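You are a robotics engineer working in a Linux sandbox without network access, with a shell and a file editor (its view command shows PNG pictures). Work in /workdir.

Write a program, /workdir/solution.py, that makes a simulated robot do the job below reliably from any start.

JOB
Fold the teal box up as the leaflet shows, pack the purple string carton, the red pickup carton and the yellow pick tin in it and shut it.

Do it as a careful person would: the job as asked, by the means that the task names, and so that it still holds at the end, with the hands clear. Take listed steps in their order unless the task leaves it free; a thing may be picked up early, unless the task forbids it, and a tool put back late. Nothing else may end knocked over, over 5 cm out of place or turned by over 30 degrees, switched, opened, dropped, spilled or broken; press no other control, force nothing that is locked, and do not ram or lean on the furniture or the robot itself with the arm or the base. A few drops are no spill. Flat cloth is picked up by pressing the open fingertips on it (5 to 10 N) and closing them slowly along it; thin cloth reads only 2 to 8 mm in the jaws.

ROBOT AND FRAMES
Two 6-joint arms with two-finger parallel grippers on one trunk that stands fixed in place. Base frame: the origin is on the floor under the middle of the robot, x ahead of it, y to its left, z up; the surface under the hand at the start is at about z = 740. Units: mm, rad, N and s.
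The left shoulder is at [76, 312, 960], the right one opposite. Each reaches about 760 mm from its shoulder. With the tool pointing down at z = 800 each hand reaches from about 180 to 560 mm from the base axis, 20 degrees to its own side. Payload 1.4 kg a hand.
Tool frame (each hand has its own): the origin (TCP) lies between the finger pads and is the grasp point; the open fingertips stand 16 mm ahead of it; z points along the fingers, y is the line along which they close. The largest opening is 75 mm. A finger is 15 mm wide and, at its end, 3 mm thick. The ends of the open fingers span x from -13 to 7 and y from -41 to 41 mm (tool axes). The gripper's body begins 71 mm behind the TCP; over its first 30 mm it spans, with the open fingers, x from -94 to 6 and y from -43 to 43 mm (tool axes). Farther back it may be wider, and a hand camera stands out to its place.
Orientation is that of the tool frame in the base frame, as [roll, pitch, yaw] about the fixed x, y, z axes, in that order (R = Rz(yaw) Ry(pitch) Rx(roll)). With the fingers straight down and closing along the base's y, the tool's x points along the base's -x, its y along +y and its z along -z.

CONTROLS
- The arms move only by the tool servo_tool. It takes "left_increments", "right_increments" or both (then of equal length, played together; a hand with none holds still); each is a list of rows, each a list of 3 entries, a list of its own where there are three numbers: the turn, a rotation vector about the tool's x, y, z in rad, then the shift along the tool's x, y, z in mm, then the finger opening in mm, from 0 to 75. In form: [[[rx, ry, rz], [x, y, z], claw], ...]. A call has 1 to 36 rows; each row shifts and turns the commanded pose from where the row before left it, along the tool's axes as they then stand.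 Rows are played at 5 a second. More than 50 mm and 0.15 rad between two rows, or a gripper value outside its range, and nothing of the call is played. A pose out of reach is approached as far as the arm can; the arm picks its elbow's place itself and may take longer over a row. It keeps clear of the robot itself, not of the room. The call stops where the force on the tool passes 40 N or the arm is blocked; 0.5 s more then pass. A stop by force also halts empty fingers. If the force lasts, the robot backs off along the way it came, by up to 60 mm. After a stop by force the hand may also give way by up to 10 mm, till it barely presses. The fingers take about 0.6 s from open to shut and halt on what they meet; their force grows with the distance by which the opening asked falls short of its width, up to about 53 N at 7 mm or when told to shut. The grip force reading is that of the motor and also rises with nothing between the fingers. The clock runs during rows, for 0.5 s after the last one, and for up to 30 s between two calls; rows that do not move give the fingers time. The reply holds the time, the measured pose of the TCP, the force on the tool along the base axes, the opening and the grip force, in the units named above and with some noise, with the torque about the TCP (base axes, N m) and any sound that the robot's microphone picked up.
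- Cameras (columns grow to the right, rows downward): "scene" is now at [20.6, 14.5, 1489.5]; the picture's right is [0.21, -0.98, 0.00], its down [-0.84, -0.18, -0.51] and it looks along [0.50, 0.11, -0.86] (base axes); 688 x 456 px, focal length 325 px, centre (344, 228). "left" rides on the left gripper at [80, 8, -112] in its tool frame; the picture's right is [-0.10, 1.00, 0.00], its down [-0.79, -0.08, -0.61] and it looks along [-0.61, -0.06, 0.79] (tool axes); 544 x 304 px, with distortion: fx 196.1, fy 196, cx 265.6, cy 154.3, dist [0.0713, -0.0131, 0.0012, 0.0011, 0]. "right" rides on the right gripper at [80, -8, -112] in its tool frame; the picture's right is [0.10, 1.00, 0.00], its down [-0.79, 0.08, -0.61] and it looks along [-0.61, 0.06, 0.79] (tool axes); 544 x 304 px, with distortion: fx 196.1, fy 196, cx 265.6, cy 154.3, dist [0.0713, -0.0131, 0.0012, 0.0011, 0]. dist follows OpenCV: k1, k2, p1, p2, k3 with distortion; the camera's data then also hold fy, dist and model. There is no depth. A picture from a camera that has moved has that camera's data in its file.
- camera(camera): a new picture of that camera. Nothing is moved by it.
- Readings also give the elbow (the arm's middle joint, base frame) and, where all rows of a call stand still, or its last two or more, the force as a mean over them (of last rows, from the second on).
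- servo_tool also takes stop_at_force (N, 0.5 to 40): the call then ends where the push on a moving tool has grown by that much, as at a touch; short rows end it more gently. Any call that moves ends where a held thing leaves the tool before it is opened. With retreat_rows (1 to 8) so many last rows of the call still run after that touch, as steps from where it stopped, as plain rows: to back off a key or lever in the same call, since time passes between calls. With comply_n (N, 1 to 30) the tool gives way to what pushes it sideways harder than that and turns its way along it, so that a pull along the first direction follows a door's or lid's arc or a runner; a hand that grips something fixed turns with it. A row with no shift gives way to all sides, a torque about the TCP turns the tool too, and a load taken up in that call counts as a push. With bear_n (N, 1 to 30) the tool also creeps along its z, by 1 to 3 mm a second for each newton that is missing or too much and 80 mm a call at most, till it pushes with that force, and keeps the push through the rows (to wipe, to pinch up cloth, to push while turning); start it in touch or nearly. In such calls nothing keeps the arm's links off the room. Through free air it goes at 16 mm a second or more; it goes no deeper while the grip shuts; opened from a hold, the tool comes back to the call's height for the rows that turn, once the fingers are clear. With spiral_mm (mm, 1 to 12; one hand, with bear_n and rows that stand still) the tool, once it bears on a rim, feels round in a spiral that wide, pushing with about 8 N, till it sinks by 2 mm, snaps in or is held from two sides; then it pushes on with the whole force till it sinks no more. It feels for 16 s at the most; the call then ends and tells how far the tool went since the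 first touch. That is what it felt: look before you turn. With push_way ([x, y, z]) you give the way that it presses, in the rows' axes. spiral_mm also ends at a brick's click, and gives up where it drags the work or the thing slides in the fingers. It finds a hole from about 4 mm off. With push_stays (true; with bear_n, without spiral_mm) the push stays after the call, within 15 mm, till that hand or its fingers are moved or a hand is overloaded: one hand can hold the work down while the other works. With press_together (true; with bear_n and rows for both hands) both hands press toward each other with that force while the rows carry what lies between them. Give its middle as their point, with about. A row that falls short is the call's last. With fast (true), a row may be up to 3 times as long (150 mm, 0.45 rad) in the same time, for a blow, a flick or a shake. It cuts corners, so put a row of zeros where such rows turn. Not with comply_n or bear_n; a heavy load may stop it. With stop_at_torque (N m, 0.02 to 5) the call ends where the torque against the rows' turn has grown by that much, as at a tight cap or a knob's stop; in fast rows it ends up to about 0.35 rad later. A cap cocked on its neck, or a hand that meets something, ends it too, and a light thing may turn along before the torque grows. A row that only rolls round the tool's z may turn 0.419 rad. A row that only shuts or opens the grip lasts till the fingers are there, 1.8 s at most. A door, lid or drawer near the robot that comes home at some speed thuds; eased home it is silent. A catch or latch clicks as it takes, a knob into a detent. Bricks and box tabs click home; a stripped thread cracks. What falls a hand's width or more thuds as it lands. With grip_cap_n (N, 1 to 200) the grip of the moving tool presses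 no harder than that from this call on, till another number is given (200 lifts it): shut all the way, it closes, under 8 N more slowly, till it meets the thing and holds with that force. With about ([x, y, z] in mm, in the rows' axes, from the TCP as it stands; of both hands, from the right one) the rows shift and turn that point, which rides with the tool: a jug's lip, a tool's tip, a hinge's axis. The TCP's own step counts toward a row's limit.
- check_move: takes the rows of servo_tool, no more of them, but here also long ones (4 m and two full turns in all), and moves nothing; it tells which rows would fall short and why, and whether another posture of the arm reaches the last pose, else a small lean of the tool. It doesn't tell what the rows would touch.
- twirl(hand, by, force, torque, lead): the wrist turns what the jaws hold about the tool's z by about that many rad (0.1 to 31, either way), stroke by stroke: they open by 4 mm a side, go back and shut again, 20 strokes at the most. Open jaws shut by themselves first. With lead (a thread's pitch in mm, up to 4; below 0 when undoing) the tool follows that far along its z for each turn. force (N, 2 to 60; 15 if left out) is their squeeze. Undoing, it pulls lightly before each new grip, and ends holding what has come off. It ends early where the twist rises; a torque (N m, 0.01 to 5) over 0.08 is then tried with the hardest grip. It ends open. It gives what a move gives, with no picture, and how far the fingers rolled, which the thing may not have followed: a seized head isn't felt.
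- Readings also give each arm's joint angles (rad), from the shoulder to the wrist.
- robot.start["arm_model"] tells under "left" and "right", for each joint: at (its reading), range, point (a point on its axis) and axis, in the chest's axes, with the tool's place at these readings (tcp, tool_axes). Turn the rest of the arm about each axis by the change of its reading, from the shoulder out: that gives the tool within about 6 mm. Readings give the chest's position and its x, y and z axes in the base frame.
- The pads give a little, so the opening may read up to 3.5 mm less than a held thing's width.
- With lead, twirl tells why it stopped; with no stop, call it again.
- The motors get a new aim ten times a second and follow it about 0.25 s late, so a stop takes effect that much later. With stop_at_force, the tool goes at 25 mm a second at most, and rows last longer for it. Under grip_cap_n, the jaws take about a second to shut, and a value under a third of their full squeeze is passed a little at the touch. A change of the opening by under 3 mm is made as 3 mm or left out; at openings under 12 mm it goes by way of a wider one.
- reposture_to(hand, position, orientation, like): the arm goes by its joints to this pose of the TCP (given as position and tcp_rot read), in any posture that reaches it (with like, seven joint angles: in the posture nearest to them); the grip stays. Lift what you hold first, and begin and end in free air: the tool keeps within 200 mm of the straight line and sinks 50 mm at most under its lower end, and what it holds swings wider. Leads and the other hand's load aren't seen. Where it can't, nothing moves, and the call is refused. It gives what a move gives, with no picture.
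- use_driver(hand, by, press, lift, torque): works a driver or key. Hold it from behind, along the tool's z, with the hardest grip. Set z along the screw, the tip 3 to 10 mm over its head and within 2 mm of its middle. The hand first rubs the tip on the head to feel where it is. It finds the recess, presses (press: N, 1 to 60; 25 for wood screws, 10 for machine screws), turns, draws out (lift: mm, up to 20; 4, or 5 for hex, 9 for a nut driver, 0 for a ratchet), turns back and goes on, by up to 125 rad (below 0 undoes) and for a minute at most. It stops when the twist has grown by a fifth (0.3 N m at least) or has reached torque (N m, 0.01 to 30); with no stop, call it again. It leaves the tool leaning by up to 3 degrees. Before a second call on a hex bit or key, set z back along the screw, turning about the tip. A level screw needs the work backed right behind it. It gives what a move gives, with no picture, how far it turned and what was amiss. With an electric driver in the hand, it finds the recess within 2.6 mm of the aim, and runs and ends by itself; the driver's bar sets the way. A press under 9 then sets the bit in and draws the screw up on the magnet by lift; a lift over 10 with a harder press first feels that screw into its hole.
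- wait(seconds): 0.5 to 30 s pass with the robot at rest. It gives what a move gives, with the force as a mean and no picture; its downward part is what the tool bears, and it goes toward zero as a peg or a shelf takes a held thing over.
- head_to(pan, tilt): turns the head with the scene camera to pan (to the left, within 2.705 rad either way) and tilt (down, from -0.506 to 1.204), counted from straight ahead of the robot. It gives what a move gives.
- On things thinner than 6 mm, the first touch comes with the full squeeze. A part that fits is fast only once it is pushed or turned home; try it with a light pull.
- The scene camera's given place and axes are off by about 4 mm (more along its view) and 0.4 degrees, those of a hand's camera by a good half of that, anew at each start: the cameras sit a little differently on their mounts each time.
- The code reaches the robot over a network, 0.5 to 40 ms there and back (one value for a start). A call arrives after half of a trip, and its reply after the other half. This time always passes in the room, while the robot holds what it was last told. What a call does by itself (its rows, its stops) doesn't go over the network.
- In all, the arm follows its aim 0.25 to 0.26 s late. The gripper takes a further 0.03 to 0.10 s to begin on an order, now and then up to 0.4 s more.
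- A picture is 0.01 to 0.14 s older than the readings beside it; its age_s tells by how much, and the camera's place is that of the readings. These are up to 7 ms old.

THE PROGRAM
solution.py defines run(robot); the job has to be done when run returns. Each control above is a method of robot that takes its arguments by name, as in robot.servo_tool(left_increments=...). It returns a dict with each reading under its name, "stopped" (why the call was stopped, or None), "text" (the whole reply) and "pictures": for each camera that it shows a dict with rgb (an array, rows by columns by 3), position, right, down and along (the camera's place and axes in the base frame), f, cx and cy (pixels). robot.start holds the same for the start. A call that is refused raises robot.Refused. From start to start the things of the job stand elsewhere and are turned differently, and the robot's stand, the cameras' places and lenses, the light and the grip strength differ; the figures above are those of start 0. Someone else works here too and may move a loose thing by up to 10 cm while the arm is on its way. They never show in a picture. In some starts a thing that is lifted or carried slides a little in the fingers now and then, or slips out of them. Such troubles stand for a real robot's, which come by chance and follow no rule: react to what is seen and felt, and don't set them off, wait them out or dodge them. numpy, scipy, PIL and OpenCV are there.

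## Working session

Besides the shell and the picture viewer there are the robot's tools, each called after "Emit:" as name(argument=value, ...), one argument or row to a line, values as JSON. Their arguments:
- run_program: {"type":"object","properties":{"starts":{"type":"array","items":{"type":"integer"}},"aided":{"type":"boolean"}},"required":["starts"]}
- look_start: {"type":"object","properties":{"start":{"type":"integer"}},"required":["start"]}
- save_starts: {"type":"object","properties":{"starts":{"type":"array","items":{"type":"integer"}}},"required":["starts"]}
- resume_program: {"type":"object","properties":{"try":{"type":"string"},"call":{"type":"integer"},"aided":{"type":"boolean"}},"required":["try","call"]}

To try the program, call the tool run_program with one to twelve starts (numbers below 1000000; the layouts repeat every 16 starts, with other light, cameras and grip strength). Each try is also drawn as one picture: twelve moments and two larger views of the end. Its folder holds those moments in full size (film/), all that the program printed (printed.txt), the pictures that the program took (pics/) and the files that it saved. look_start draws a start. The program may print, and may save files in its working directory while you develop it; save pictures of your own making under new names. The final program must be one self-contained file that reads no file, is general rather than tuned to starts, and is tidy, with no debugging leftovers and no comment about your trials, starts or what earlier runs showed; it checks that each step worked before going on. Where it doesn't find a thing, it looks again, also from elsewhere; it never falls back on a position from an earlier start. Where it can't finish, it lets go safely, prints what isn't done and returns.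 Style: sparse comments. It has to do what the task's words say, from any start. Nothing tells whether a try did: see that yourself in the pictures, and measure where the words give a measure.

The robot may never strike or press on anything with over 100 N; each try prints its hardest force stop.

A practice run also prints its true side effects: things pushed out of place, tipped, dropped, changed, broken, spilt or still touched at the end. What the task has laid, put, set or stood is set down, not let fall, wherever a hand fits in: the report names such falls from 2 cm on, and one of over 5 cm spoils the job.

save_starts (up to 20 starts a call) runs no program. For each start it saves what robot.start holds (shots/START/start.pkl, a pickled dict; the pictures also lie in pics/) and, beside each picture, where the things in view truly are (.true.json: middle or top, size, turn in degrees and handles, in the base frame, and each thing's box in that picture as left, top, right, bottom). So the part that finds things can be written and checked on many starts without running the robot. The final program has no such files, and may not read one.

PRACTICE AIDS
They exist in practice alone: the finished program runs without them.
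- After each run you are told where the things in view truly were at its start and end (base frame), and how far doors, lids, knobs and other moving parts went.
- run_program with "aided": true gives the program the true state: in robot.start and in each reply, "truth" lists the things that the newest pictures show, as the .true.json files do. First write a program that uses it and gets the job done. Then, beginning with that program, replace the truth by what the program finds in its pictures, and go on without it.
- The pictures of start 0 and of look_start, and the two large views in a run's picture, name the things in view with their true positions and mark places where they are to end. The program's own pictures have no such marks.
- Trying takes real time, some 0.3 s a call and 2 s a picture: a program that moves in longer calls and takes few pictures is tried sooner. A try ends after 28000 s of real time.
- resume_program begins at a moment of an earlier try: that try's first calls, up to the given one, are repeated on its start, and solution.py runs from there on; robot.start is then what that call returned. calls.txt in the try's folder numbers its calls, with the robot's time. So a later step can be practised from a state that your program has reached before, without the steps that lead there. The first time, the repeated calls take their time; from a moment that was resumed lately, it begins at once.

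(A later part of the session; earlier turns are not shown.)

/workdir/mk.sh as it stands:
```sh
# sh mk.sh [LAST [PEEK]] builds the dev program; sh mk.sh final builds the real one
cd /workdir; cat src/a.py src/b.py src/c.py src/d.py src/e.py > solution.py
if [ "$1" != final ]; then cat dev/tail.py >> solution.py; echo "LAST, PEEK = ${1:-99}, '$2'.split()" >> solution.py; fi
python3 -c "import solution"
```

```bash
cd /workdir; cat src/d.py; cat dev/tail.py
```

```text
# ---------------------------------------------------------------- moving
# A move is {arm: poses}, played together; a plan is a list of moves; an option is (cost, plan).

ROOMY = 0.2


class Rig:
    """The two arms, the cameras and what is known of the table."""

    def __init__(self, robot):
        self.robot = robot
        self.arms = self.left, self.right = Arm('left', robot.start), Arm('right', robot.start)
        self.box, self.doubts = None, {}
        self.items, self.packed = {}, {}
        self.near, self.end, self.leaflet = 0, -1000, V(1000, 0)
        self.scene_error = np.zeros(3), np.eye(3)
        self.clicks = 0

    def take(self, reply):
        for arm in self.arms:
            arm.update(reply)
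        self.clicks += sum(line.count('click') for line in reply['text'].split('\n') if line.startswith('heard'))
        return reply

    def wait(self, seconds):
        self.take(self.robot.wait(seconds=seconds))

    def go(self, move, rest=1, step=30, **options):
        """Play a move, given in true poses."""
        rows, last = {arm: [] for arm in move}, {arm: arm.goal for arm in move}
        for station in self.stations([move]):
            n = max(row_count(last[arm], station[arm], step, 0.13) for arm in move)
            for arm in move:
                for p, R, opening in (blend(last[arm], station[arm], t) for t in shares(n)):
                    rows[arm].append((*arm.read_of(p, R), opening))
                    if arm.joints(*rows[arm][-1][:2])[1] < -0.02:
                        raise Setback(f'a pose is out of reach of the {arm.name} arm')
            last = station
        rows = {arm: path + path[-1:] * rest for arm, path in rows.items()}
        for _ in range(20):
            rows = self.play(rows, options)
            if not any(rows.values()):
                return
        raise Setback('the hands keep stopping')

    def play(self, rows, options):
        """Send as many rows as one call takes, and return those that are left."""
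        before = {arm: (*arm.aim, arm.grip) for arm in self.arms}
        reply = self.take(self.robot.servo_tool(**{f'{arm.name}_increments': increments(before[arm], path[:36]) for arm, path in rows.items()}, **options))
        for arm, path in rows.items():
            *arm.aim, arm.grip = path[:36][-1]
        stopped = reply['stopped'] or ''
        if not stopped:
            for arm in rows:
                if f'{arm.name} hand out of reach' in reply['text']:
                    arm.astray = True
            if any(arm.astray for arm in rows) and 'hand out of reach' in reply['text']:
                raise Setback('a pose was out of reach')
            return {arm: path[36:] for arm, path in rows.items()}
        for arm in self.arms:
            arm.aim, arm.astray = arm.read, False
        if 'left the tool' not in stopped:
            raise Setback(stopped)
        # Card that gives way in the jaws stops a call too, and both arms then lose their aims.
        k, n = int(re.search(r'row (\d+)', reply['text']).group(1)), max(map(len, rows.values()))
        rows = {arm: rows.get(arm, [before[arm]] * n)[min(k, n) - 1:] for arm in self.arms}
        starts = {arm: (*arm.read, path[0][2]) for arm, path in rows.items()}
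        n = max(row_count(starts[arm], path[0], 45, 0.14) for arm, path in rows.items())
        return {arm: [blend(starts[arm], path[0], t) for t in shares(n)] + path[1:] for arm, path in rows.items()}

    @staticmethod
    def stations(plan, held=()):
        now = dict(held)
        for move in plan:
            for k in range(max(map(len, move.values()))):
                now = {**now, **{arm: path[min(k, len(path) - 1)] for arm, path in move.items()}}
                yield now

    def item_gap(self, balls):
        gaps = [1000]
        for name, place in self.items.items():
            size = V(*ITEMS[name][0][:3])
            beyond = abs((balls[:, :3] - V(*place[:2], TABLE)) @ Rz(place[2])) - size * (0.5, 0.5, 1)
            gaps.append((distance(beyond) - balls[:, 3]).min())
        return min(gaps)

    def leaflet_gap(self, balls):
        x, y, z, radius = balls.T
        return (distance(np.c_[self.leaflet[0] + 0.15 * (z - TABLE) - x, y - self.leaflet[1]]) - radius).min()

    def room(self, plan, held=(), floor=-9.0):
        """How much leeway a plan leaves at its tightest, in rad or 100 mm; the count ends once it is below floor."""
        stations, bodies, room = list(self.stations(plan, held)), {}, ROOMY
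        for k in np.random.default_rng(0).permutation(len(stations)):
            for arm, pose in stations[k].items():
                if id(pose) not in bodies:
                    q, margin = arm.joints(*arm.read_of(*pose[:2], rounds=1))
                    balls, trunk = arm.body(q, pose[2])
                    bodies[id(pose)] = balls
                    borne = V(0, 0, 0.6 * max(0, TABLE - tip_of(pose)[2]), 0)
                    room = min(room, margin, trunk / 100, self.leaflet_gap(balls) / 100, self.item_gap(balls + borne) / 100)
            if len(stations[k]) == 2:
                a, b = (bodies[id(pose)] for pose in stations[k].values())
                room = min(room, (np.linalg.norm(a[-1] - b[-1]) - 185) / 100, (gap(a, b) - 15) / 100)
            if room <= floor:
                break
        return room

    def choose(self, options, held=(), floor=-9.0):
        """The plan with the most room for its cost, and what it is worth."""
        best = None
        for cost, plan in options:
            if ROOMY - cost > floor:
                worth = self.room(plan, held, floor + cost) - cost
                if worth > floor:
                    floor, best = worth, plan
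        return floor, best

    def route(self, arm, pose, room):
        """A way through free air, by the joints, with at most one bend."""
        other = self.arms[arm is self.left]
        opening = max(arm.grip, pose[2])
        things = other.body(other.joints(*other.pose[:2])[0], other.grip)[0] + V(0, 0, 0, 30)
        if self.box:
            things = np.vstack([things, self.box.cloud()])

        def clearance(q):
            balls, trunk = arm.body(q, opening)
            return min(gap(balls, things), self.item_gap(balls), self.leaflet_gap(balls), (balls[:, 2] - balls[:, 3]).min() - TABLE - 20, trunk + 8)
        q0, q1 = (arm.joints(*end[:2])[0] for end in (arm.goal, pose))
        c0, c1, rng = clearance(q0), clearance(q1), np.random.default_rng(0)
        vias = (q0 + q1) / 2 + rng.normal(size=(600, 6)) * rng.uniform(0.1, 0.8, (600, 1))
        vias = np.clip(vias, arm.LIMITS[:, 0] + 0.2, arm.LIMITS[:, 1] - 0.2)
        for via in [(q0 + q1) / 2, *vias[(np.linalg.norm(vias - q0, axis=1) + np.linalg.norm(vias - q1, axis=1)).argsort()]]:
            path = np.vstack([np.linspace(a, b, int(abs(b - a).max() / 0.08) + 2)[1:] for a, b in ((q0, via), (via, q1))])
            if all(clearance(q) > min(room, c0 + 40 * abs(q - q0).max() - 3, c1 + 40 * abs(q - q1).max() - 3) for q in rng.permutation(path)):
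                return [(*arm.forward(q)[:2], pose[2]) for q in path]

    def travel(self, arm, pose, rest=0):
        path = self.route(arm, pose, 25) or self.route(arm, pose, 8)
        if not path:
            raise Setback(f'the {arm.name} arm has no free way')
        self.go({arm: path}, rest, step=45)

    def park(self, arm):
        if not arm.parked:
            self.travel(arm, arm.rest)
        if arm.astray:
            # A row that fell short has left the aim unknown; this move sets it anew.
            p, R = arm.read
            self.take(self.robot.reposture_to(hand=arm.name, position=p.tolist(), like=list(arm.angles),
                                              orientation=Rotation.from_matrix(R).as_euler('xyz').tolist()))
            arm.aim, arm.astray = (p, R), False

    def begin(self, move, rest=1, **options):
        """Travel to where a move starts, and play it."""
        for arm, path in move.items():
            self.travel(arm, path[0])
        self.go(move, rest, **options)

    def view(self, camera):
        picture = self.robot.camera(camera=camera)['pictures'][camera]
        if camera == 'scene':
            c, C = camera_pose(picture)
            pose = c + C @ self.scene_error[0], C @ self.scene_error[1]
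        else:
            arm = self.arms[camera == 'right']
            pose = arm.eye(arm.posture_of(picture), arm.par)
        return View(picture, pose, np.vstack([arm.shadow() for arm in self.arms]))

    def expect(self, angles):
        """angles: for each crease that has been worked, its least, likeliest and greatest angle."""
        self.box = self.box.but({crease: angle for crease, (_, angle, _) in angles.items()})
        self.doubts.update({crease: (low, high) for crease, (low, _, high) in angles.items()})

    def look(self, *cameras, lifted=False):
        """Measure where the box is, and the creases in doubt."""
        views = [self.view(camera) for camera in ('scene', *cameras)]
        spread = spread_of(10, 10, 5, 4, 2.5) if lifted else spread_of(8, 0.7, 0.4, 3, 2.5)
        box = locate(views, self.box, spread, self.doubts)
        if trust(views, box) < 0.55 and not lifted:
            found = find_box(views[0], self.box, self.box.place[2] + np.arange(-60, 61, 4))
            box = max(box, locate(views, found.level(), spread, self.doubts), key=lambda b: merit(views, b))
        if trust(views, box) < 0.42:
            raise Setback('the box cannot be made out')
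        box = self.box.but({crease: box.angles[crease] for crease in self.doubts}, box.o, box.B)
        self.box = box if lifted else box.level()
        self.doubts = {}
        self.find_items(views[0])
        return views

    def find_items(self, view):
        """Update the places of the items on the table; return the names of those that are seen."""
        places = {name: find_item(view, name, (self.near - 30, self.near + 560, -450, 550)) for name in ITEMS if name not in self.packed}
        places = {name: place for name, place in places.items() if place is not None}
        self.items.update(places)
        return places


def row_count(a, b, step, turn):
    return int(max(1, np.ceil(max(np.linalg.norm(b[0] - a[0]) / step, np.linalg.norm(unrot(a[1].T @ b[1])) / turn) - 0.01)))


def increments(start, path):
    return [[unrot(Q.T @ R).tolist(), (Q.T @ (p - q)).tolist(), float(np.clip(opening, 0, OPEN))]
            for (q, Q, _), (p, R, opening) in zip([start] + path, path)]


# ======== development harness
import pickle, time, traceback
np.set_printoptions(suppress=True, precision=1, linewidth=250)
LOG = None
def log(*a):
    print(*a, file=LOG); LOG.flush()
NAMES = {'far side': 'left side', 'near side': 'right side', 'far front ear': 'left front ear', 'near front ear': 'right front ear', 'far back ear': 'left back ear', 'near back ear': 'right back ear', 'flap': 'lid flap', 'far wing': 'left lid wing', 'near wing': 'right lid wing'}
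SHORT = dict(zip(CREASES, 'fs ns ffe nfe fbe nbe fw wt iw bw lid flap fwg nwg'.split()))
def brief(angles): return ' '.join('%s=%.0f' % (SHORT[k], a) for k, a in angles.items() if abs(a) > 1.5)
class Dev(Job):
    def __init__(self, robot):
        super().__init__(robot); self.truth = {}; self.shots = []; self.states = {}; self.clock = robot.start['clock']; self.calls = 0; self.see(robot.start)
    def see(self, r):
        for t in r.get('truth') or []: self.truth[t['name']] = t
    def true_state(self):
        t = self.truth.get('teal box')
        return 'T[%s %.0f tilt %s] ' % (V(*t['centre']), t['yaw'] % 360 - 180, t['tilt']) + brief({k: self.truth.get('teal box ' + NAMES.get(k, k), {}).get('now', 0) for k in CREASES}) if t else ''
    def take(self, r):
        self.clock = r['clock']; self.see(r); self.calls += 1
        extra = [l for l in r['text'].split('\n') if l and not l.startswith(('left_', 'right_', 'chest', 'head', 'clock', 'left joints', 'right joints', 'stops so far'))]
        if extra: log('      !', [e[:60] if 'left the tool' in e else e[:220] for e in extra])
        self.forces = {a.name: V(*r[a.name + '_contact_force']) for a in self.arms}
        return super().take(r)
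    def go(self, move, *a, **k):
        try: super().go(move, *a, **k)
        finally:
            who = [f.name for f in traceback.extract_stack()][-2]
            if self.box and who != 'travel' and hasattr(self, 'forces'):
                for arm in move: log('    %.0f %s %s' % (self.clock, who, arm.name[0]), (tip_of(arm.pose) - self.box.o) @ self.box.B, 'err', (arm.read[0] - arm.aim[0]) @ self.box.B, 'F', self.forces[arm.name] @ self.box.B, 'w', arm.width)
        if PEEK and who in PEEK: self.view('scene'); log('        ', self.true_state())
    def view(self, camera):
        robot = self.robot; outer = self
        class Spy:
            def camera(self, camera):
                r = robot.camera(camera=camera); outer.see(r); outer.last_truth = r.get('truth'); outer.calls += 1; return r
        self.robot = Spy()
        try: v = super().view(camera)
        finally: self.robot = robot
        self.shots.append(dict(cam=camera, pic={**v.picture, 'rgb': cv2.imencode('.png', v.picture['rgb'])[1]}, pose=v.pose, balls=v.balls, truth=dict(self.truth), fresh=[t['name'] for t in self.last_truth or []], box=self.box and (self.box.o, self.box.B, self.box.angles), doubts=dict(self.doubts), clock=self.clock))
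        return v
    def look(self, *a, **k):
        d = list(self.doubts)
        try: views = super().look(*a, **k)
        except Setback: log('  look FAILED #%d' % (len(self.shots) - 1), self.true_state()); raise
        log('  look #%d %.0fs trust %.2f' % (len(self.shots) - len(views), self.clock, trust(views, self.box)), self.box.place, 'roll %.0f' % roll_of(self.box), brief({k: self.box.angles[k] for k in d}), '|', self.true_state())
        return views
    def spot(self, home, options, arm, carry):
        t = time.process_time(); p = super().spot(home, options, arm, carry); log('  spot', home, '->', p, '%.1fs' % (time.process_time() - t)); return p
    def choose(self, options, held=(), floor=-9.):
        w, p = super().choose(options, held, floor)
        who = [f.name for f in traceback.extract_stack()][-2]
        if who not in ('spot', 'worth', 'let_go') and p: log('  choose', who, 'worth %.2f room %.2f' % (w, self.room(p, held)))
        return w, p
    def plan_nudge(self, goal):
        way, p = super().plan_nudge(goal); log('  nudge', self.box.place, '->', way[-1].place, 'goal', goal.place); return way, p
    def recover(self):
        log('  RECOVER'); super().recover()
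    KEEP = 'box doubts items packed near end leaflet scene_error clicks holding setbacks truth calls'.split()
    def state(self): return pickle.dumps(({k: getattr(self, k) if k != 'box' else self.box and (self.box.o, self.box.B, self.box.angles) for k in self.KEEP}, [a.__dict__ for a in self.arms]))
    def restore(self, s):
        d, arms = pickle.loads(s); self.__dict__.update(d); self.box = self.box and Box(*self.box)
        if 'far' in d: self.leaflet = V(d['far'], 150); self.end = -480
        for a, e in zip(self.arms, arms): a.__dict__.update(e)
    def attempt(self, step):
        def logged():
            try: return step()
            except Exception as e:
                log('  SETBACK', repr(e), [f.name for f in traceback.extract_tb(e.__traceback__)][1:], self.true_state()); raise
        return super().attempt(logged)

def run(robot):
    global LOG
    LOG = open('log.txt', 'w')
    if robot.start['clock'] > 0: robot.start['pictures'] = {**pickle.load(open('/workdir/shots/0/start.pkl', 'rb'))['pictures'], **robot.start['pictures']}
    job = Dev(robot); steps = list(job.steps()); first = 0
    if robot.start['clock'] > 0:
        import glob
        key = np.r_[robot.start['left_position'], robot.start['right_position'], robot.start['clock']]
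        S = [e for f in sorted(glob.glob('/workdir/runs/*/steps.pkl')) for e in pickle.load(open(f, 'rb')).values()]
        e = min(S[::-1], key=lambda e: np.linalg.norm(e[0] - key)); log('resume', np.linalg.norm(e[0] - key)); first = e[1]; job.restore(e[2])
    t0 = time.time()
    try:
        for k, (what, step) in list(enumerate(steps))[first:LAST]:
            job.states[k] = (np.r_[job.left.read[0], job.right.read[0], job.clock], k, job.state()); pickle.dump(job.states, open('steps.pkl', 'wb'))
            log('STEP %d %s | call %d clock %.1f real %.0f' % (k, what, job.calls, job.clock, time.time() - t0))
            trouble = job.attempt(step)
            if k == 0: log('  table %.0f' % job.near, job.leaflet, job.box and job.box.place, {n[:3]: p for n, p in job.items.items()}, job.true_state())
            if trouble: log('GAVE UP', trouble); print('gave up at', what, trouble); break
        else:
            k += 1; job.states[k] = (np.r_[job.left.read[0], job.right.read[0], job.clock], k, job.state()); pickle.dump(job.states, open('steps.pkl', 'wb'))
            log('END %d | call %d clock %.1f' % (k, job.calls, job.clock), job.true_state())
    except Exception: log(traceback.format_exc()); print('crash')
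    finally: pickle.dump(job.shots, open('shots.pkl', 'wb'))
```

```bash
cd /workdir; sh mk.sh 99 "shut press_lid seat_tabs"; tail -1 solution.py
```

```text
LAST, PEEK = 99, 'shut press_lid seat_tabs'.split()
```

Emit:
run_program(
  starts=[3,4,5,6,8,11,1,9],
  aided=true,
)

```text
start 3: the program ran to its end; ended at 736 s after 287 calls; force stops 0; side effects: order box front is still touched; order box inner is still touched; picture: runs/077_start3/film.png
truly, at the start (base frame, mm): teal box middle [361.0, -186.0, 741.0], turned 174.0 degrees; purple string carton middle [429.0, 146.0, 750.0], turned 104.0 degrees; teal box inside top [361.0, -188.0, 743.0], turned 174.0 degrees; red pickup carton middle [255.0, 42.0, 753.0], turned 66.0 degrees; yellow pick tin middle [274.0, 173.0, 749.0], turned 62.0 degrees; teal box right side middle [234.0, -173.0, 741.0], turned to 0.0 degrees (shut 90.0, open 0.0); teal box front wall middle [373.0, -68.0, 741.0], turned to -0.0 degrees (shut 90.0, open 0.0); teal box right front ear middle [246.0, -56.0, 741.0], turned to -0.0 degrees (shut 90.0, open 0.0); teal box wall top middle [377.0, -39.0, 741.0], turned to -0.0 degrees (shut 90.0, open 0.0); teal box inner wall middle [380.0, -9.0, 741.0], turned to -0.0 degrees (shut 90.0, open 0.0); teal box back wall middle [349.0, -304.0, 741.0], turned to -0.0 degrees (shut 90.0, open 0.0); teal box right back ear middle [222.0, -290.0, 741.0], turned to 0.0 degrees (shut 90.0, open 0.0); teal box left side middle [489.0, -199.0, 741.0], turned to 0.0 degrees (shut 90.0, open 0.0); teal box left front ear middle [501.0, -82.0, 741.0], turned to -0.0 degrees (shut 90.0, open 0.0); teal box left back ear middle [476.0, -316.0, 741.0], turned to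 0.0 degrees (shut 90.0, open 0.0); teal box lid middle [337.0, -416.0, 741.0], turned to 0.0 degrees (shut 90.0, open 0.0)
truly, at the end (base frame, mm): teal box middle [341.0, 490.0, 905.0], turned -136.0 degrees; purple string carton middle [429.0, 146.0, 750.0], turned 104.0 degrees; teal box inside top [343.0, 489.0, 906.0], turned -136.0 degrees; red pickup carton middle [252.0, 44.0, 753.0], turned 64.0 degrees; yellow pick tin middle [274.0, 173.0, 749.0], turned 62.0 degrees; teal box wall top middle [292.0, 556.0, 968.0], turned to 76.1 degrees (shut 90.0, open 0.0); teal box inner wall middle [289.0, 553.0, 943.0], turned to 102.9 degrees (shut 90.0, open 0.0); teal box front wall middle [284.0, 558.0, 942.0], turned to 89.7 degrees (shut 90.0, open 0.0); teal box right side middle [275.0, 421.0, 947.0], turned to 90.1 degrees (shut 90.0, open 0.0); teal box left front ear middle [338.0, 605.0, 930.0], turned to 89.6 degrees (shut 90.0, open 0.0); teal box right back ear middle [356.0, 376.0, 932.0], turned to 87.0 degrees (shut 90.0, open 0.0); teal box left side middle [418.0, 561.0, 915.0], turned to 90.2 degrees (shut 90.0, open 0.0); teal box back wall middle [422.0, 405.0, 897.0], turned to 13.9 degrees (shut 90.0, open 0.0); teal box left back ear middle [458.0, 476.0, 908.0], turned to 87.1 degrees (shut 90.0, open 0.0); teal box right lid wing middle [432.0, 269.0, 963.0], turned to 90.7 degrees (shut 90.0, open 0.0); teal box lid middle [501.0, 331.0, 927.0], turned to 11.5 degrees (shut 90.0, open 0.0)
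truly, parts that move: teal box right side turns from 90 (shut) to 0 (open) degrees: 0 at the start, -5.2 to 147.4 on the way, 90.1 at the end; teal box front wall turns from 90 (shut) to 0 (open) degrees: -0 at the start, -0.3 to 90.6 on the way, 89.7 at the end; teal box right front ear turns from 90 (shut) to 0 (open) degrees: -0 at the start, -27.3 to 149.2 on the way, 89.6 at the end; teal box wall top turns from 90 (shut) to 0 (open) degrees: -0 at the start, -0 to 98.3 on the way, 76.1 at the end; teal box inner wall turns from 90 (shut) to 0 (open) degrees: -0 at the start, -0 to 112.5 on the way, 102.9 at the end; teal box back wall turns from 90 (shut) to 0 (open) degrees: -0 at the start, -1.8 to 90.5 on the way, 13.9 at the end; teal box right back ear turns from 90 (shut) to 0 (open) degrees: 0 at the start, -27.7 to 149.1 on the way, 87 at the end; teal box left side turns from 90 (shut) to 0 (open) degrees: 0 at the start, 0 to 150 on the way, 90.2 at the end
gave up at pack the purple string carton the box cannot be made out

start 4: the program ran to its end; ended at 910 s after 381 calls; force stops 0; side effects: order box front is still touched; order box inner is still touched; picture: runs/077_start4/film.png
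truly, at the start (base frame, mm): teal box middle [490.0, -215.0, 741.0], turned 159.0 degrees; purple string carton middle [501.0, 70.0, 750.0], turned 39.0 degrees; teal box inside top [490.0, -217.0, 743.0], turned 159.0 degrees; red pickup carton middle [354.0, 7.0, 753.0], turned -75.0 degrees; yellow pick tin middle [645.0, 39.0, 749.0], turned 64.0 degrees; teal box right side middle [371.0, -169.0, 741.0], turned to 0.0 degrees (shut 90.0, open 0.0); teal box right back ear middle [328.0, -278.0, 741.0], turned to 0.0 degrees (shut 90.0, open 0.0); teal box right front ear middle [413.0, -59.0, 741.0], turned to -0.0 degrees (shut 90.0, open 0.0); teal box back wall middle [447.0, -325.0, 741.0], turned to -0.0 degrees (shut 90.0, open 0.0); teal box right lid wing middle [295.0, -391.0, 741.0], turned to 0.0 degrees (shut 90.0, open 0.0); teal box front wall middle [533.0, -105.0, 741.0], turned to -0.0 degrees (shut 90.0, open 0.0); teal box wall top middle [544.0, -77.0, 741.0], turned to -0.0 degrees (shut 90.0, open 0.0); teal box lid middle [406.0, -431.0, 741.0], turned to 0.0 degrees (shut 90.0, open 0.0); teal box inner wall middle [555.0, -50.0, 741.0], turned to -0.0 degrees (shut 90.0, open 0.0); teal box left side middle [610.0, -262.0, 741.0], turned to 0.0 degrees (shut 90.0, open 0.0); teal box left back ear middle [567.0, -371.0, 741.0], turned to 0.0 degrees (shut 90.0, open 0.0)
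truly, at the end (base frame, mm): teal box middle [424.0, -138.0, 741.0], turned 176.0 degrees; purple string carton middle [426.0, -190.0, 753.0], turned -5.0 degrees; teal box inside top [424.0, -140.0, 743.0], turned 176.0 degrees; red pickup carton middle [461.0, -117.0, 756.0], turned -4.0 degrees; yellow pick tin middle [384.0, -113.0, 752.0], turned 85.0 degrees; teal box front wall middle [430.0, -47.0, 768.0], turned to 89.6 degrees (shut 90.0, open 0.0); teal box right side middle [323.0, -131.0, 768.0], turned to 89.9 degrees (shut 90.0, open 0.0); teal box left side middle [525.0, -145.0, 768.0], turned to 89.8 degrees (shut 90.0, open 0.0); teal box right back ear middle [345.0, -222.0, 768.0], turned to 87.0 degrees (shut 90.0, open 0.0); teal box back wall middle [416.0, -247.0, 761.0], turned to 48.0 degrees (shut 90.0, open 0.0); teal box left back ear middle [489.0, -233.0, 768.0], turned to 86.9 degrees (shut 90.0, open 0.0); teal box right lid wing middle [320.0, -223.0, 867.0], turned to 89.8 degrees (shut 90.0, open 0.0); teal box lid middle [416.0, -251.0, 866.0], turned to 51.2 degrees (shut 90.0, open 0.0); teal box left lid wing middle [514.0, -237.0, 867.0], turned to 90.5 degrees (shut 90.0, open 0.0); teal box lid flap middle [418.0, -219.0, 964.0], turned to 48.1 degrees (shut 90.0, open 0.0); caddy middle [500.0, 290.0, 756.0], turned -90.0 degrees
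truly, parts that move: teal box right side turns from 90 (shut) to 0 (open) degrees: 0 at the start, -4 to 148.2 on the way, 89.9 at the end; teal box right back ear turns from 90 (shut) to 0 (open) degrees: 0 at the start, -33.7 to 148.9 on the way, 87 at the end; teal box right front ear turns from 90 (shut) to 0 (open) degrees: -0 at the start, -33.7 to 148.9 on the way, 89.6 at the end; teal box back wall turns from 90 (shut) to 0 (open) degrees: -0 at the start, -2 to 90.5 on the way, 48 at the end; teal box right lid wing turns from 90 (shut) to 0 (open) degrees: 0 at the start, 0 to 151.9 on the way, 89.8 at the end; teal box front wall turns from 90 (shut) to 0 (open) degrees: -0 at the start, -0.3 to 90.6 on the way, 89.6 at the end; teal box wall top turns from 90 (shut) to 0 (open) degrees: -0 at the start, -0 to 98 on the way, 86.4 at the end; teal box lid turns from 90 (shut) to 0 (open) degrees: 0 at the start, -1.1 to 89.9 on the way, 51.2 at the end
gave up at shut the lid the box cannot be made out

start 5: the program ran to its end; ended at 1054 s after 445 calls; force stops 0; side effects: none; picture: runs/077_start5/film.png
truly, at the start (base frame, mm): teal box middle [392.0, -227.0, 741.0], turned -180.0 degrees; purple string carton middle [423.0, 123.0, 750.0], turned -4.0 degrees; teal box inside top [392.0, -229.0, 743.0], turned -180.0 degrees; red pickup carton middle [362.0, 28.0, 753.0], turned 9.0 degrees; yellow pick tin middle [598.0, 86.0, 749.0], turned -66.0 degrees; teal box front wall middle [392.0, -109.0, 741.0], turned to -0.0 degrees (shut 90.0, open 0.0); teal box wall top middle [392.0, -79.0, 741.0], turned to -0.0 degrees (shut 90.0, open 0.0); teal box right side middle [264.0, -227.0, 741.0], turned to 0.0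 degrees (shut 90.0, open 0.0); teal box right front ear middle [264.0, -110.0, 741.0], turned to -0.0 degrees (shut 90.0, open 0.0); teal box inner wall middle [392.0, -49.0, 741.0], turned to -0.0 degrees (shut 90.0, open 0.0); teal box left side middle [520.0, -227.0, 741.0], turned to 0.0 degrees (shut 90.0, open 0.0); teal box left front ear middle [520.0, -109.0, 741.0], turned to -0.0 degrees (shut 90.0, open 0.0); teal box back wall middle [392.0, -345.0, 741.0], turned to -0.0 degrees (shut 90.0, open 0.0); teal box right back ear middle [264.0, -345.0, 741.0], turned to 0.0 degrees (shut 90.0, open 0.0); teal box left back ear middle [520.0, -344.0, 741.0], turned to 0.0 degrees (shut 90.0, open 0.0); caddy middle [450.0, 290.0, 756.0], turned -90.0 degrees
truly, at the end (base frame, mm): teal box middle [427.0, 50.0, 741.0], turned 179.0 degrees; purple string carton middle [430.0, -4.0, 753.0], turned -1.0 degrees; teal box inside top [427.0, 48.0, 743.0], turned 179.0 degrees; red pickup carton middle [467.0, 73.0, 756.0], turned -2.0 degrees; yellow pick tin middle [386.0, 74.0, 752.0], turned -1.0 degrees; teal box lid flap middle [422.0, -217.0, 885.0], turned to 70.4 degrees (shut 90.0, open 0.0); caddy middle [450.0, 290.0, 756.0], turned -90.0 degrees; teal box right lid wing middle [326.0, -147.0, 826.0], turned to 89.3 degrees (shut 90.0, open 0.0); teal box lid middle [423.0, -160.0, 808.0], turned to 29.3 degrees (shut 90.0, open 0.0)
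truly, parts that move: teal box front wall turns from 90 (shut) to 0 (open) degrees: -0 at the start, -1.2 to 90.6 on the way, 89.5 at the end; teal box wall top turns from 90 (shut) to 0 (open) degrees: -0 at the start, -0 to 97.8 on the way, 80.2 at the end; teal box right side turns from 90 (shut) to 0 (open) degrees: 0 at the start, -4 to 149 on the way, 88.8 at the end; teal box right front ear turns from 90 (shut) to 0 (open) degrees: -0 at the start, -37.3 to 149.5 on the way, 89.6 at the end; teal box inner wall turns from 90 (shut) to 0 (open) degrees: -0 at the start, -0 to 110.4 on the way, 98.9 at the end; teal box left side turns from 90 (shut) to 0 (open) degrees: 0 at the start, 0 to 150.3 on the way, 88.8 at the end; teal box left front ear turns from 90 (shut) to 0 (open) degrees: -0 at the start, -37.2 to 149.2 on the way, 89.6 at the end; teal box back wall turns from 90 (shut) to 0 (open) degrees: -0 at the start, -2.6 to 90.5 on the way, 11.3 at the end
gave up at shut the lid the box cannot be made out

start 6: the program ran to its end; ended at 663 s after 263 calls; force stops 0; side effects: order box front is still touched; order box inner is still touched; picture: runs/077_start6/film.png
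truly, at the start (base frame, mm): teal box middle [343.0, -217.0, 741.0], turned -172.0 degrees; purple string carton middle [590.0, 100.0, 750.0], turned -137.0 degrees; teal box inside top [343.0, -219.0, 743.0], turned -172.0 degrees; red pickup carton middle [430.0, 142.0, 753.0], turned 91.0 degrees; yellow pick tin middle [475.0, 29.0, 749.0], turned 32.0 degrees; caddy middle [400.0, 340.0, 756.0], turned -90.0 degrees; teal box front wall middle [327.0, -100.0, 741.0], turned to -0.0 degrees (shut 90.0, open 0.0); teal box wall top middle [323.0, -70.0, 741.0], turned to -0.0 degrees (shut 90.0, open 0.0); teal box right front ear middle [200.0, -118.0, 741.0], turned to -0.0 degrees (shut 90.0, open 0.0); teal box right side middle [216.0, -234.0, 741.0], turned to 0.0 degrees (shut 90.0, open 0.0); teal box inner wall middle [319.0, -41.0, 741.0], turned to -0.0 degrees (shut 90.0, open 0.0); teal box left front ear middle [454.0, -84.0, 741.0], turned to -0.0 degrees (shut 90.0, open 0.0); teal box left side middle [470.0, -200.0, 741.0], turned to 0.0 degrees (shut 90.0, open 0.0); teal box back wall middle [358.0, -335.0, 741.0], turned to -0.0 degrees (shut 90.0, open 0.0); teal box right back ear middle [231.0, -351.0, 741.0], turned to 0.0 degrees (shut 90.0, open 0.0); teal box left back ear middle [485.0, -317.0, 741.0], turned to 0.0 degrees (shut 90.0, open 0.0)
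truly, at the end (base frame, mm): teal box middle [433.0, -157.0, 741.0], turned 115.0 degrees; purple string carton middle [590.0, 100.0, 750.0], turned -137.0 degrees; teal box inside top [431.0, -158.0, 743.0], turned 115.0 degrees; red pickup carton middle [430.0, 142.0, 753.0], turned 91.0 degrees; yellow pick tin middle [475.0, 29.0, 749.0], turned 32.0 degrees; teal box inner wall middle [510.0, -121.0, 769.0], turned to 97.6 degrees (shut 90.0, open 0.0); teal box front wall middle [516.0, -119.0, 768.0], turned to 89.9 degrees (shut 90.0, open 0.0); teal box right front ear middle [483.0, -54.0, 769.0], turned to 89.6 degrees (shut 90.0, open 0.0); teal box wall top middle [513.0, -120.0, 795.0], turned to 83.0 degrees (shut 90.0, open 0.0); teal box left front ear middle [543.0, -186.0, 769.0], turned to 89.6 degrees (shut 90.0, open 0.0); teal box right side middle [390.0, -65.0, 768.0], turned to 88.9 degrees (shut 90.0, open 0.0); teal box right lid wing middle [211.0, -130.0, 845.0], turned to 1.0 degrees (shut 90.0, open 0.0); teal box lid flap middle [200.0, -264.0, 926.0], turned to -1.3 degrees (shut 90.0, open 0.0); teal box left side middle [475.0, -250.0, 768.0], turned to 88.9 degrees (shut 90.0, open 0.0); teal box right back ear middle [321.0, -129.0, 769.0], turned to 87.2 degrees (shut 90.0, open 0.0); teal box lid middle [262.0, -236.0, 842.0], turned to 12.8 degrees (shut 90.0, open 0.0)
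truly, parts that move: teal box front wall turns from 90 (shut) to 0 (open) degrees: -0 at the start, -0.3 to 90.6 on the way, 89.9 at the end; teal box wall top turns from 90 (shut) to 0 (open) degrees: -0 at the start, -0 to 96.9 on the way, 83 at the end; teal box right front ear turns from 90 (shut) to 0 (open) degrees: -0 at the start, -27.8 to 149.2 on the way, 89.6 at the end; teal box right side turns from 90 (shut) to 0 (open) degrees: 0 at the start, -5.4 to 147.6 on the way, 88.9 at the end; teal box inner wall turns from 90 (shut) to 0 (open) degrees: -0 at the start, -1.3 to 108.8 on the way, 97.6 at the end; teal box left front ear turns from 90 (shut) to 0 (open) degrees: -0 at the start, -36.8 to 149.3 on the way, 89.6 at the end; teal box left side turns from 90 (shut) to 0 (open) degrees: 0 at the start, 0 to 150.2 on the way, 88.9 at the end; teal box back wall turns from 90 (shut) to 0 (open) degrees: -0 at the start, -1.6 to 90.5 on the way, 38.3 at the end
gave up at fold the near wing in a pose was out of reach

start 8: the program ran to its end; ended at 337 s after 147 calls; force stops 0; side effects: order box inner is still touched; picture: runs/077_start8/film.png
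truly, at the start (base frame, mm): teal box middle [491.0, -193.0, 741.0], turned -165.0 degrees; purple string carton middle [517.0, 121.0, 750.0], turned -96.0 degrees; teal box inside top [492.0, -195.0, 743.0], turned -165.0 degrees; red pickup carton middle [403.0, 125.0, 753.0], turned -91.0 degrees; yellow pick tin middle [664.0, 6.0, 749.0], turned 178.0 degrees; teal box right side middle [368.0, -227.0, 741.0], turned to 0.0 degrees (shut 90.0, open 0.0); teal box right front ear middle [337.0, -114.0, 741.0], turned to -0.0 degrees (shut 90.0, open 0.0); teal box right back ear middle [399.0, -341.0, 741.0], turned to 0.0 degrees (shut 90.0, open 0.0); teal box inner wall middle [444.0, -22.0, 741.0], turned to -0.0 degrees (shut 90.0, open 0.0); teal box front wall middle [460.0, -79.0, 741.0], turned to -0.0 degrees (shut 90.0, open 0.0); teal box wall top middle [452.0, -50.0, 741.0], turned to -0.0 degrees (shut 90.0, open 0.0); teal box back wall middle [523.0, -307.0, 741.0], turned to -0.0 degrees (shut 90.0, open 0.0); teal box right lid wing middle [440.0, -451.0, 741.0], turned to 0.0 degrees (shut 90.0, open 0.0); teal box left side middle [615.0, -159.0, 741.0], turned to 0.0 degrees (shut 90.0, open 0.0); teal box left front ear middle [583.0, -46.0, 741.0], turned to -0.0 degrees (shut 90.0, open 0.0); teal box lid middle [553.0, -416.0, 741.0], turned to 0.0 degrees (shut 90.0, open 0.0)
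truly, at the end (base frame, mm): teal box middle [431.0, -157.0, 755.0], turned 179.0 degrees; purple string carton middle [517.0, 121.0, 750.0], turned -96.0 degrees; teal box inside top [431.0, -159.0, 757.0], turned 179.0 degrees; red pickup carton middle [403.0, 125.0, 753.0], turned -91.0 degrees; yellow pick tin middle [664.0, 6.0, 749.0], turned 178.0 degrees; teal box inner wall middle [431.0, 12.0, 775.0], turned to 32.5 degrees (shut 90.0, open 0.0); teal box wall top middle [434.0, -9.0, 756.0], turned to 12.9 degrees (shut 90.0, open 0.0); teal box front wall middle [433.0, -39.0, 755.0], turned to -0.0 degrees (shut 90.0, open 0.0); teal box right side middle [321.0, -155.0, 763.0], turned to 77.5 degrees (shut 90.0, open 0.0); teal box right front ear middle [323.0, -37.0, 763.0], turned to -1.1 degrees (shut 90.0, open 0.0); teal box right back ear middle [318.0, -272.0, 762.0], turned to -1.4 degrees (shut 90.0, open 0.0); teal box left front ear middle [559.0, -42.0, 777.0], turned to 0.0 degrees (shut 90.0, open 0.0); teal box back wall middle [429.0, -275.0, 755.0], turned to -0.0 degrees (shut 90.0, open 0.0); teal box left side middle [557.0, -160.0, 777.0], turned to 1.1 degrees (shut 90.0, open 0.0); teal box right lid wing middle [310.0, -389.0, 735.0], turned to 1.3 degrees (shut 90.0, open 0.0); teal box lid middle [426.0, -388.0, 754.0], turned to -0.0 degrees (shut 90.0, open 0.0)
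truly, parts that move: teal box right side turns from 90 (shut) to 0 (open) degrees: 0 at the start, -6.1 to 134 on the way, 77.5 at the end; teal box right front ear turns from 90 (shut) to 0 (open) degrees: -0 at the start, -2.2 to 1 on the way, -1.1 at the end; teal box right back ear turns from 90 (shut) to 0 (open) degrees: 0 at the start, -3 to 2.7 on the way, -1.4 at the end; teal box inner wall turns from 90 (shut) to 0 (open) degrees: -0 at the start, -0 to 34.6 on the way, 32.5 at the end; teal box front wall turns from 90 (shut) to 0 (open) degrees: -0 at the start, -1.7 to 11.4 on the way, -0 at the end; teal box wall top turns from 90 (shut) to 0 (open) degrees: -0 at the start, -0 to 16.2 on the way, 12.9 at the end; teal box back wall turns from 90 (shut) to 0 (open) degrees: -0 at the start, -0.7 to 5.3 on the way, -0 at the end; teal box right lid wing turns from 90 (shut) to 0 (open) degrees: 0 at the start, 0 to 1.6 on the way, 1.3 at the end
gave up at raise the near side the near side has not come up

start 11: the program ran to its end; ended at 900 s after 374 calls; force stops 0; side effects: none; picture: runs/077_start11/film.png
truly, at the start (base frame, mm): teal box middle [463.0, -275.0, 741.0], turned 178.0 degrees; purple string carton middle [480.0, 65.0, 750.0], turned 57.0 degrees; teal box inside top [463.0, -277.0, 743.0], turned 178.0 degrees; red pickup carton middle [326.0, 52.0, 753.0], turned 90.0 degrees; yellow pick tin middle [589.0, -2.0, 749.0], turned 166.0 degrees; teal box right side middle [335.0, -270.0, 741.0], turned to 0.0 degrees (shut 90.0, open 0.0); teal box right front ear middle [340.0, -152.0, 741.0], turned to -0.0 degrees (shut 90.0, open 0.0); caddy middle [450.0, 290.0, 756.0], turned -90.0 degrees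; teal box right back ear middle [330.0, -387.0, 741.0], turned to 0.0 degrees (shut 90.0, open 0.0); teal box front wall middle [468.0, -157.0, 741.0], turned to -0.0 degrees (shut 90.0, open 0.0); teal box wall top middle [469.0, -127.0, 741.0], turned to -0.0 degrees (shut 90.0, open 0.0); teal box inner wall middle [470.0, -98.0, 741.0], turned to -0.0 degrees (shut 90.0, open 0.0); teal box back wall middle [458.0, -393.0, 741.0], turned to -0.0 degrees (shut 90.0, open 0.0); teal box right lid wing middle [335.0, -505.0, 741.0], turned to 0.0 degrees (shut 90.0, open 0.0); teal box left side middle [591.0, -280.0, 741.0], turned to 0.0 degrees (shut 90.0, open 0.0); teal box left front ear middle [595.0, -163.0, 741.0], turned to -0.0 degrees (shut 90.0, open 0.0)
truly, at the end (base frame, mm): teal box middle [423.0, -116.0, 741.0], turned 177.0 degrees; purple string carton middle [427.0, -166.0, 753.0], turned -2.0 degrees; red pickup carton middle [462.0, -91.0, 756.0], turned 177.0 degrees; yellow pick tin middle [382.0, -90.0, 752.0], turned 176.0 degrees; caddy middle [450.0, 290.0, 756.0], turned -90.0 degrees; teal box back wall middle [418.0, -209.0, 768.0], turned to 87.6 degrees (shut 90.0, open 0.0)
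truly, parts that move: teal box right side turns from 90 (shut) to 0 (open) degrees: 0 at the start, -5.1 to 147.8 on the way, 89.7 at the end; teal box right front ear turns from 90 (shut) to 0 (open) degrees: -0 at the start, -27.8 to 149.1 on the way, 89.6 at the end; teal box right back ear turns from 90 (shut) to 0 (open) degrees: 0 at the start, -27.8 to 149.2 on the way, 89.5 at the end; teal box front wall turns from 90 (shut) to 0 (open) degrees: -0 at the start, -0.8 to 90.6 on the way, 89.5 at the end; teal box wall top turns from 90 (shut) to 0 (open) degrees: -0 at the start, -0 to 98.2 on the way, 88.8 at the end; teal box inner wall turns from 90 (shut) to 0 (open) degrees: -0 at the start, -0 to 109.4 on the way, 90.4 at the end; teal box back wall turns from 90 (shut) to 0 (open) degrees: -0 at the start, -2.5 to 90.5 on the way, 87.6 at the end; teal box right lid wing turns from 90 (shut) to 0 (open) degrees: 0 at the start, 0 to 152.2 on the way, 89.7 at the end

start 1: the program ran to its end; ended at 959 s after 410 calls; force stops 0; side effects: none; picture: runs/077_start1/film.png
truly, at the start (base frame, mm): teal box middle [424.0, -125.0, 741.0], turned -177.0 degrees; purple string carton middle [483.0, 184.0, 750.0], turned -95.0 degrees; teal box inside top [424.0, -127.0, 743.0], turned -177.0 degrees; red pickup carton middle [396.0, 186.0, 753.0], turned -102.0 degrees; yellow pick tin middle [656.0, 148.0, 749.0], turned -2.0 degrees; teal box right side middle [296.0, -132.0, 741.0], turned to -0.0 degrees (shut 90.0, open 0.0); teal box right front ear middle [290.0, -14.0, 741.0], turned to -0.0 degrees (shut 90.0, open 0.0); teal box right back ear middle [302.0, -249.0, 741.0], turned to 0.0 degrees (shut 90.0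, open 0.0); teal box front wall middle [418.0, -7.0, 741.0], turned to -0.0 degrees (shut 90.0, open 0.0); teal box wall top middle [416.0, 23.0, 741.0], turned to -0.0 degrees (shut 90.0, open 0.0); teal box inner wall middle [415.0, 52.0, 741.0], turned to -0.0 degrees (shut 90.0, open 0.0); teal box back wall middle [430.0, -243.0, 741.0], turned to -0.0 degrees (shut 90.0, open 0.0); caddy middle [500.0, 440.0, 756.0], turned -90.0 degrees; teal box right lid wing middle [318.0, -366.0, 741.0], turned to 0.0 degrees (shut 90.0, open 0.0); teal box left side middle [552.0, -118.0, 741.0], turned to 0.0 degrees (shut 90.0, open 0.0); teal box left front ear middle [546.0, -1.0, 741.0], turned to -0.0 degrees (shut 90.0, open 0.0)
truly, at the end (base frame, mm): teal box middle [429.0, -132.0, 741.0], turned -169.0 degrees; purple string carton middle [439.0, -184.0, 753.0], turned -168.0 degrees; teal box inside top [430.0, -133.0, 743.0], turned -169.0 degrees; red pickup carton middle [462.0, -99.0, 756.0], turned 12.0 degrees; yellow pick tin middle [386.0, -116.0, 752.0], turned 11.0 degrees; teal box front wall middle [412.0, -41.0, 768.0], turned to 89.5 degrees (shut 90.0, open 0.0); teal box right side middle [330.0, -151.0, 768.0], turned to 90.1 degrees (shut 90.0, open 0.0); teal box left side middle [529.0, -112.0, 768.0], turned to 90.4 degrees (shut 90.0, open 0.0); teal box right back ear middle [376.0, -233.0, 768.0], turned to 87.4 degrees (shut 90.0, open 0.0); teal box left back ear middle [517.0, -206.0, 768.0], turned to 86.8 degrees (shut 90.0, open 0.0); teal box back wall middle [452.0, -247.0, 745.0], turned to 8.4 degrees (shut 90.0, open 0.0); teal box left lid wing middle [562.0, -308.0, 824.0], turned to 90.1 degrees (shut 90.0, open 0.0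); teal box lid flap middle [480.0, -395.0, 883.0], turned to 67.3 degrees (shut 90.0, open 0.0); teal box lid middle [469.0, -337.0, 806.0], turned to 32.5 degrees (shut 90.0, open 0.0); box leaflet middle [772.0, -150.0, 873.0], turned -93.0 degrees
truly, parts that move: teal box right side turns from 90 (shut) to 0 (open) degrees: -0 at the start, -4.8 to 147.5 on the way, 90.1 at the end; teal box right front ear turns from 90 (shut) to 0 (open) degrees: -0 at the start, -31 to 148.4 on the way, 89.6 at the end; teal box right back ear turns from 90 (shut) to 0 (open) degrees: 0 at the start, -30.9 to 149.6 on the way, 87.4 at the end; teal box front wall turns from 90 (shut) to 0 (open) degrees: -0 at the start, -1 to 90.6 on the way, 89.5 at the end; teal box wall top turns from 90 (shut) to 0 (open) degrees: -0 at the start, -0 to 97.5 on the way, 82.4 at the end; teal box inner wall turns from 90 (shut) to 0 (open) degrees: -0 at the start, -0 to 109.5 on the way, 97.6 at the end; teal box back wall turns from 90 (shut) to 0 (open) degrees: -0 at the start, -2.4 to 90.5 on the way, 8.4 at the end; teal box right lid wing turns from 90 (shut) to 0 (open) degrees: 0 at the start, 0 to 152.7 on the way, 89.8 at the end
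gave up at shut the lid a pose is out of reach of the right arm

start 9: the program ran to its end; ended at 866 s after 357 calls; force stops 0; side effects: none; picture: runs/077_start9/film.png
truly, at the start (base frame, mm): teal box middle [497.0, -84.0, 741.0], turned 176.0 degrees; purple string carton middle [506.0, 246.0, 750.0], turned -82.0 degrees; teal box inside top [497.0, -86.0, 743.0], turned 176.0 degrees; red pickup carton middle [345.0, 164.0, 753.0], turned -68.0 degrees; yellow pick tin middle [597.0, 203.0, 749.0], turned 107.0 degrees; teal box right side middle [369.0, -76.0, 741.0], turned to 0.0 degrees (shut 90.0, open 0.0); teal box right back ear middle [362.0, -194.0, 741.0], turned to 0.0 degrees (shut 90.0, open 0.0); teal box right front ear middle [377.0, 41.0, 741.0], turned to -0.0 degrees (shut 90.0, open 0.0); teal box back wall middle [490.0, -203.0, 741.0], turned to -0.0 degrees (shut 90.0, open 0.0); teal box front wall middle [505.0, 34.0, 741.0], turned to -0.0 degrees (shut 90.0, open 0.0); teal box inner wall middle [508.0, 93.0, 741.0], turned to -0.0 degrees (shut 90.0, open 0.0); teal box wall top middle [507.0, 63.0, 741.0], turned to -0.0 degrees (shut 90.0, open 0.0); teal box right lid wing middle [365.0, -311.0, 741.0], turned to 0.0 degrees (shut 90.0, open 0.0); teal box lid middle [483.0, -315.0, 741.0], turned to 0.0 degrees (shut 90.0, open 0.0); teal box left side middle [625.0, -92.0, 741.0], turned to 0.0 degrees (shut 90.0, open 0.0); caddy middle [500.0, 440.0, 756.0], turned -90.0 degrees
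truly, at the end (base frame, mm): yellow pick tin middle [382.0, -84.0, 752.0], turned 178.0 degrees; caddy middle [500.0, 440.0, 756.0], turned -90.0 degrees; teal box right back ear middle [343.0, -196.0, 768.0], turned to 89.6 degrees (shut 90.0, open 0.0); teal box back wall middle [415.0, -205.0, 768.0], turned to 87.6 degrees (shut 90.0, open 0.0)
truly, parts that move: teal box right side turns from 90 (shut) to 0 (open) degrees: 0 at the start, -6.8 to 146.1 on the way, 89.2 at the end; teal box right back ear turns from 90 (shut) to 0 (open) degrees: 0 at the start, -27.5 to 148.8 on the way, 89.6 at the end; teal box right front ear turns from 90 (shut) to 0 (open) degrees: -0 at the start, -27.6 to 148.9 on the way, 89.6 at the end; teal box back wall turns from 90 (shut) to 0 (open) degrees: -0 at the start, -2 to 90.5 on the way, 87.6 at the end; teal box front wall turns from 90 (shut) to 0 (open) degrees: -0 at the start, -2.2 to 90.6 on the way, 89.5 at the end; teal box inner wall turns from 90 (shut) to 0 (open) degrees: -0 at the start, -0 to 109.8 on the way, 97.2 at the end; teal box wall top turns from 90 (shut) to 0 (open) degrees: -0 at the start, -0 to 97.9 on the way, 82 at the end; teal box right lid wing turns from 90 (shut) to 0 (open) degrees: 0 at the start, 0 to 151.4 on the way, 89.8 at the end
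```

```bash
cd /workdir; for d in $(ls -d runs/* | tail -8); do echo "== $d"; grep -E "SETBACK|GAVE|END|Traceback|Error" $d/log.txt | cut -c1-260; done
```

```text
== runs/077_start1
  SETBACK Setback('the flap has not gone in') ['shut', 'require'] T[[ 433. -110.  741.] -4 tilt 0] fs=90 ns=89 ffe=90 nfe=90 fbe=89 nbe=89 fw=90 wt=83 iw=96 bw=86 lid=79 flap=83 fwg=91 nwg=90
  SETBACK Setback('the lid stands ajar') ['shut', 'require'] T[[ 435. -102.  741.] -8 tilt 0] fs=90 ns=90 ffe=90 nfe=90 fbe=87 nbe=88 fw=90 wt=83 iw=96 bw=49 lid=46 flap=58 fwg=90 nwg=90
  SETBACK Setback('the lid stands ajar') ['shut', 'require'] T[[467. -88. 741.] -1 tilt 0] fs=90 ns=90 ffe=90 nfe=90 fbe=87 nbe=88 fw=90 wt=83 iw=96 bw=48 lid=46 flap=-18 fwg=90 nwg=90
  SETBACK Setback('a pose was out of reach') ['shut', 'hold_wall', 'let_go', 'go', 'go', 'play'] T[[ 429. -132.  741.] 11 tilt 0] fs=90 ns=90 ffe=90 nfe=90 fbe=87 nbe=87 fw=90 wt=82 iw=98 bw=8 lid=32 flap=67 fwg=90 nwg=90
GAVE UP a pose is out of reach of the right arm
== runs/077_start11
  SETBACK Setback('the yellow pick tin is not where it was') ['pack', 'require'] T[[ 394. -149.  741.] -20 tilt 0] fs=90 ns=90 ffe=90 nfe=90 fbe=87 nbe=87 fw=90 wt=90 iw=90 bw=14 lid=11 flap=67 fwg=91 nwg=90
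END 26 | call 374 clock 899.5 T[[ 423. -116.  741.] -3 tilt 0] fs=90 ns=90 ffe=90 nfe=90 fbe=90 nbe=90 fw=90 wt=89 iw=90 bw=88 lid=92 flap=87 fwg=90 nwg=90
== runs/077_start3
  SETBACK Setback('the box cannot be made out') ['pack', 'bring_in_reach', 'look', 'look'] T[[342. 490. 905.] 44 tilt 11] fs=90 ns=90 ffe=90 nfe=90 fbe=87 nbe=87 fw=90 wt=76 iw=103 bw=14 lid=12 flap=68 fwg=91 nwg=91
GAVE UP the box cannot be made out
== runs/077_start4
  SETBACK Setback('the lid stands ajar') ['shut', 'require'] T[[ 424. -134.  741.] -4 tilt 0] fs=90 ns=90 ffe=90 nfe=90 fbe=87 nbe=87 fw=90 wt=86 iw=93 bw=48 lid=52 flap=48 fwg=90 nwg=90
  SETBACK Setback('a pose is out of reach of the left arm') ['shut', 'fold_flap', 'arrange', 'go', 'go'] T[[ 424. -138.  741.] -4 tilt 0] fs=90 ns=90 ffe=90 nfe=90 fbe=87 nbe=87 fw=90 wt=86 iw=94 bw=48 lid=51 flap=48 fwg=90 nwg=90
GAVE UP the box cannot be made out
== runs/077_start5
  SETBACK Setback('the red pickup carton does not lie well inside') ['pack', 'require'] T[[ 383. -151.  741.] -20 tilt 0] fs=89 ns=89 ffe=90 nfe=90 fbe=87 nbe=87 fw=90 wt=81 iw=98 bw=14 lid=12 flap=67 fwg=91 nwg=90
  SETBACK Setback('the red pickup carton is not in the jaws') ['pack', 'require'] T[[ 386. -155.  741.] -21 tilt 0] fs=89 ns=89 ffe=90 nfe=90 fbe=87 nbe=87 fw=90 wt=81 iw=98 bw=14 lid=12 flap=67 fwg=91 nwg=90
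  SETBACK Setback('the flap has not gone in') ['shut', 'require'] T[[424. -99. 741.] -3 tilt 0] fs=89 ns=89 ffe=90 nfe=90 fbe=89 nbe=89 fw=90 wt=80 iw=99 bw=86 lid=78 flap=88 fwg=91 nwg=90
  SETBACK Setback('the box cannot be made out') ['shut', 'look', 'look'] T[[427.  50. 741.] -1 tilt 0] fs=89 ns=89 ffe=90 nfe=90 fbe=87 nbe=87 fw=90 wt=80 iw=99 bw=11 lid=29 flap=70 fwg=90 nwg=89
GAVE UP the box cannot be made out
== runs/077_start6
  SETBACK Setback('a pose was out of reach') ['fold_wing', 'bend', 'begin', 'travel', 'go', 'go', 'play'] T[[ 430. -155.  741.] -65 tilt 0] fs=89 ns=89 ffe=90 nfe=90 fbe=87 nbe=87 fw=90 wt=83 iw=98 bw=39 lid=13 fwg=91
  SETBACK Setback('a pose was out of reach') ['fold_wing', 'bend', 'begin', 'travel', 'go', 'go', 'play'] T[[ 433. -157.  741.] -65 tilt 0] fs=89 ns=89 ffe=90 nfe=90 fbe=87 nbe=87 fw=90 wt=83 iw=98 bw=38 lid=13 fwg=91
GAVE UP a pose was out of reach
== runs/077_start8
  SETBACK Setback('the near side has not come up') ['raise_side', 'require'] T[[ 473. -164.  752.] 9 tilt 6] ns=68 fbe=3 fw=2 wt=16 iw=30 nwg=2
  SETBACK Setback('the near side has not come up') ['raise_side', 'require'] T[[ 412. -156.  751.] 0 tilt 8] ns=73 wt=14 iw=32
  SETBACK Setback('the near side has not come up') ['raise_side', 'require'] T[[ 417. -162.  753.] -1 tilt 9] ns=76 fw=2 wt=14 iw=31
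  SETBACK Setback('the right hand has missed the card') ['raise_side', 'check_grip', 'require'] T[[ 427. -157.  776.] -1 tilt 12] ns=77 fw=2 wt=12 iw=26 bw=5 lid=4
  SETBACK Setback('the near side has not come up') ['raise_side', 'require'] T[[ 431. -157.  755.] -1 tilt 9] ns=78 wt=13 iw=32
GAVE UP the near side has not come up
== runs/077_start9
END 26 | call 357 clock 866.4 T[[ 421. -112.  741.] -4 tilt 0] fs=89 ns=89 ffe=90 nfe=90 fbe=90 nbe=90 fw=90 wt=82 iw=97 bw=88 lid=92 flap=88 fwg=91 nwg=90
```

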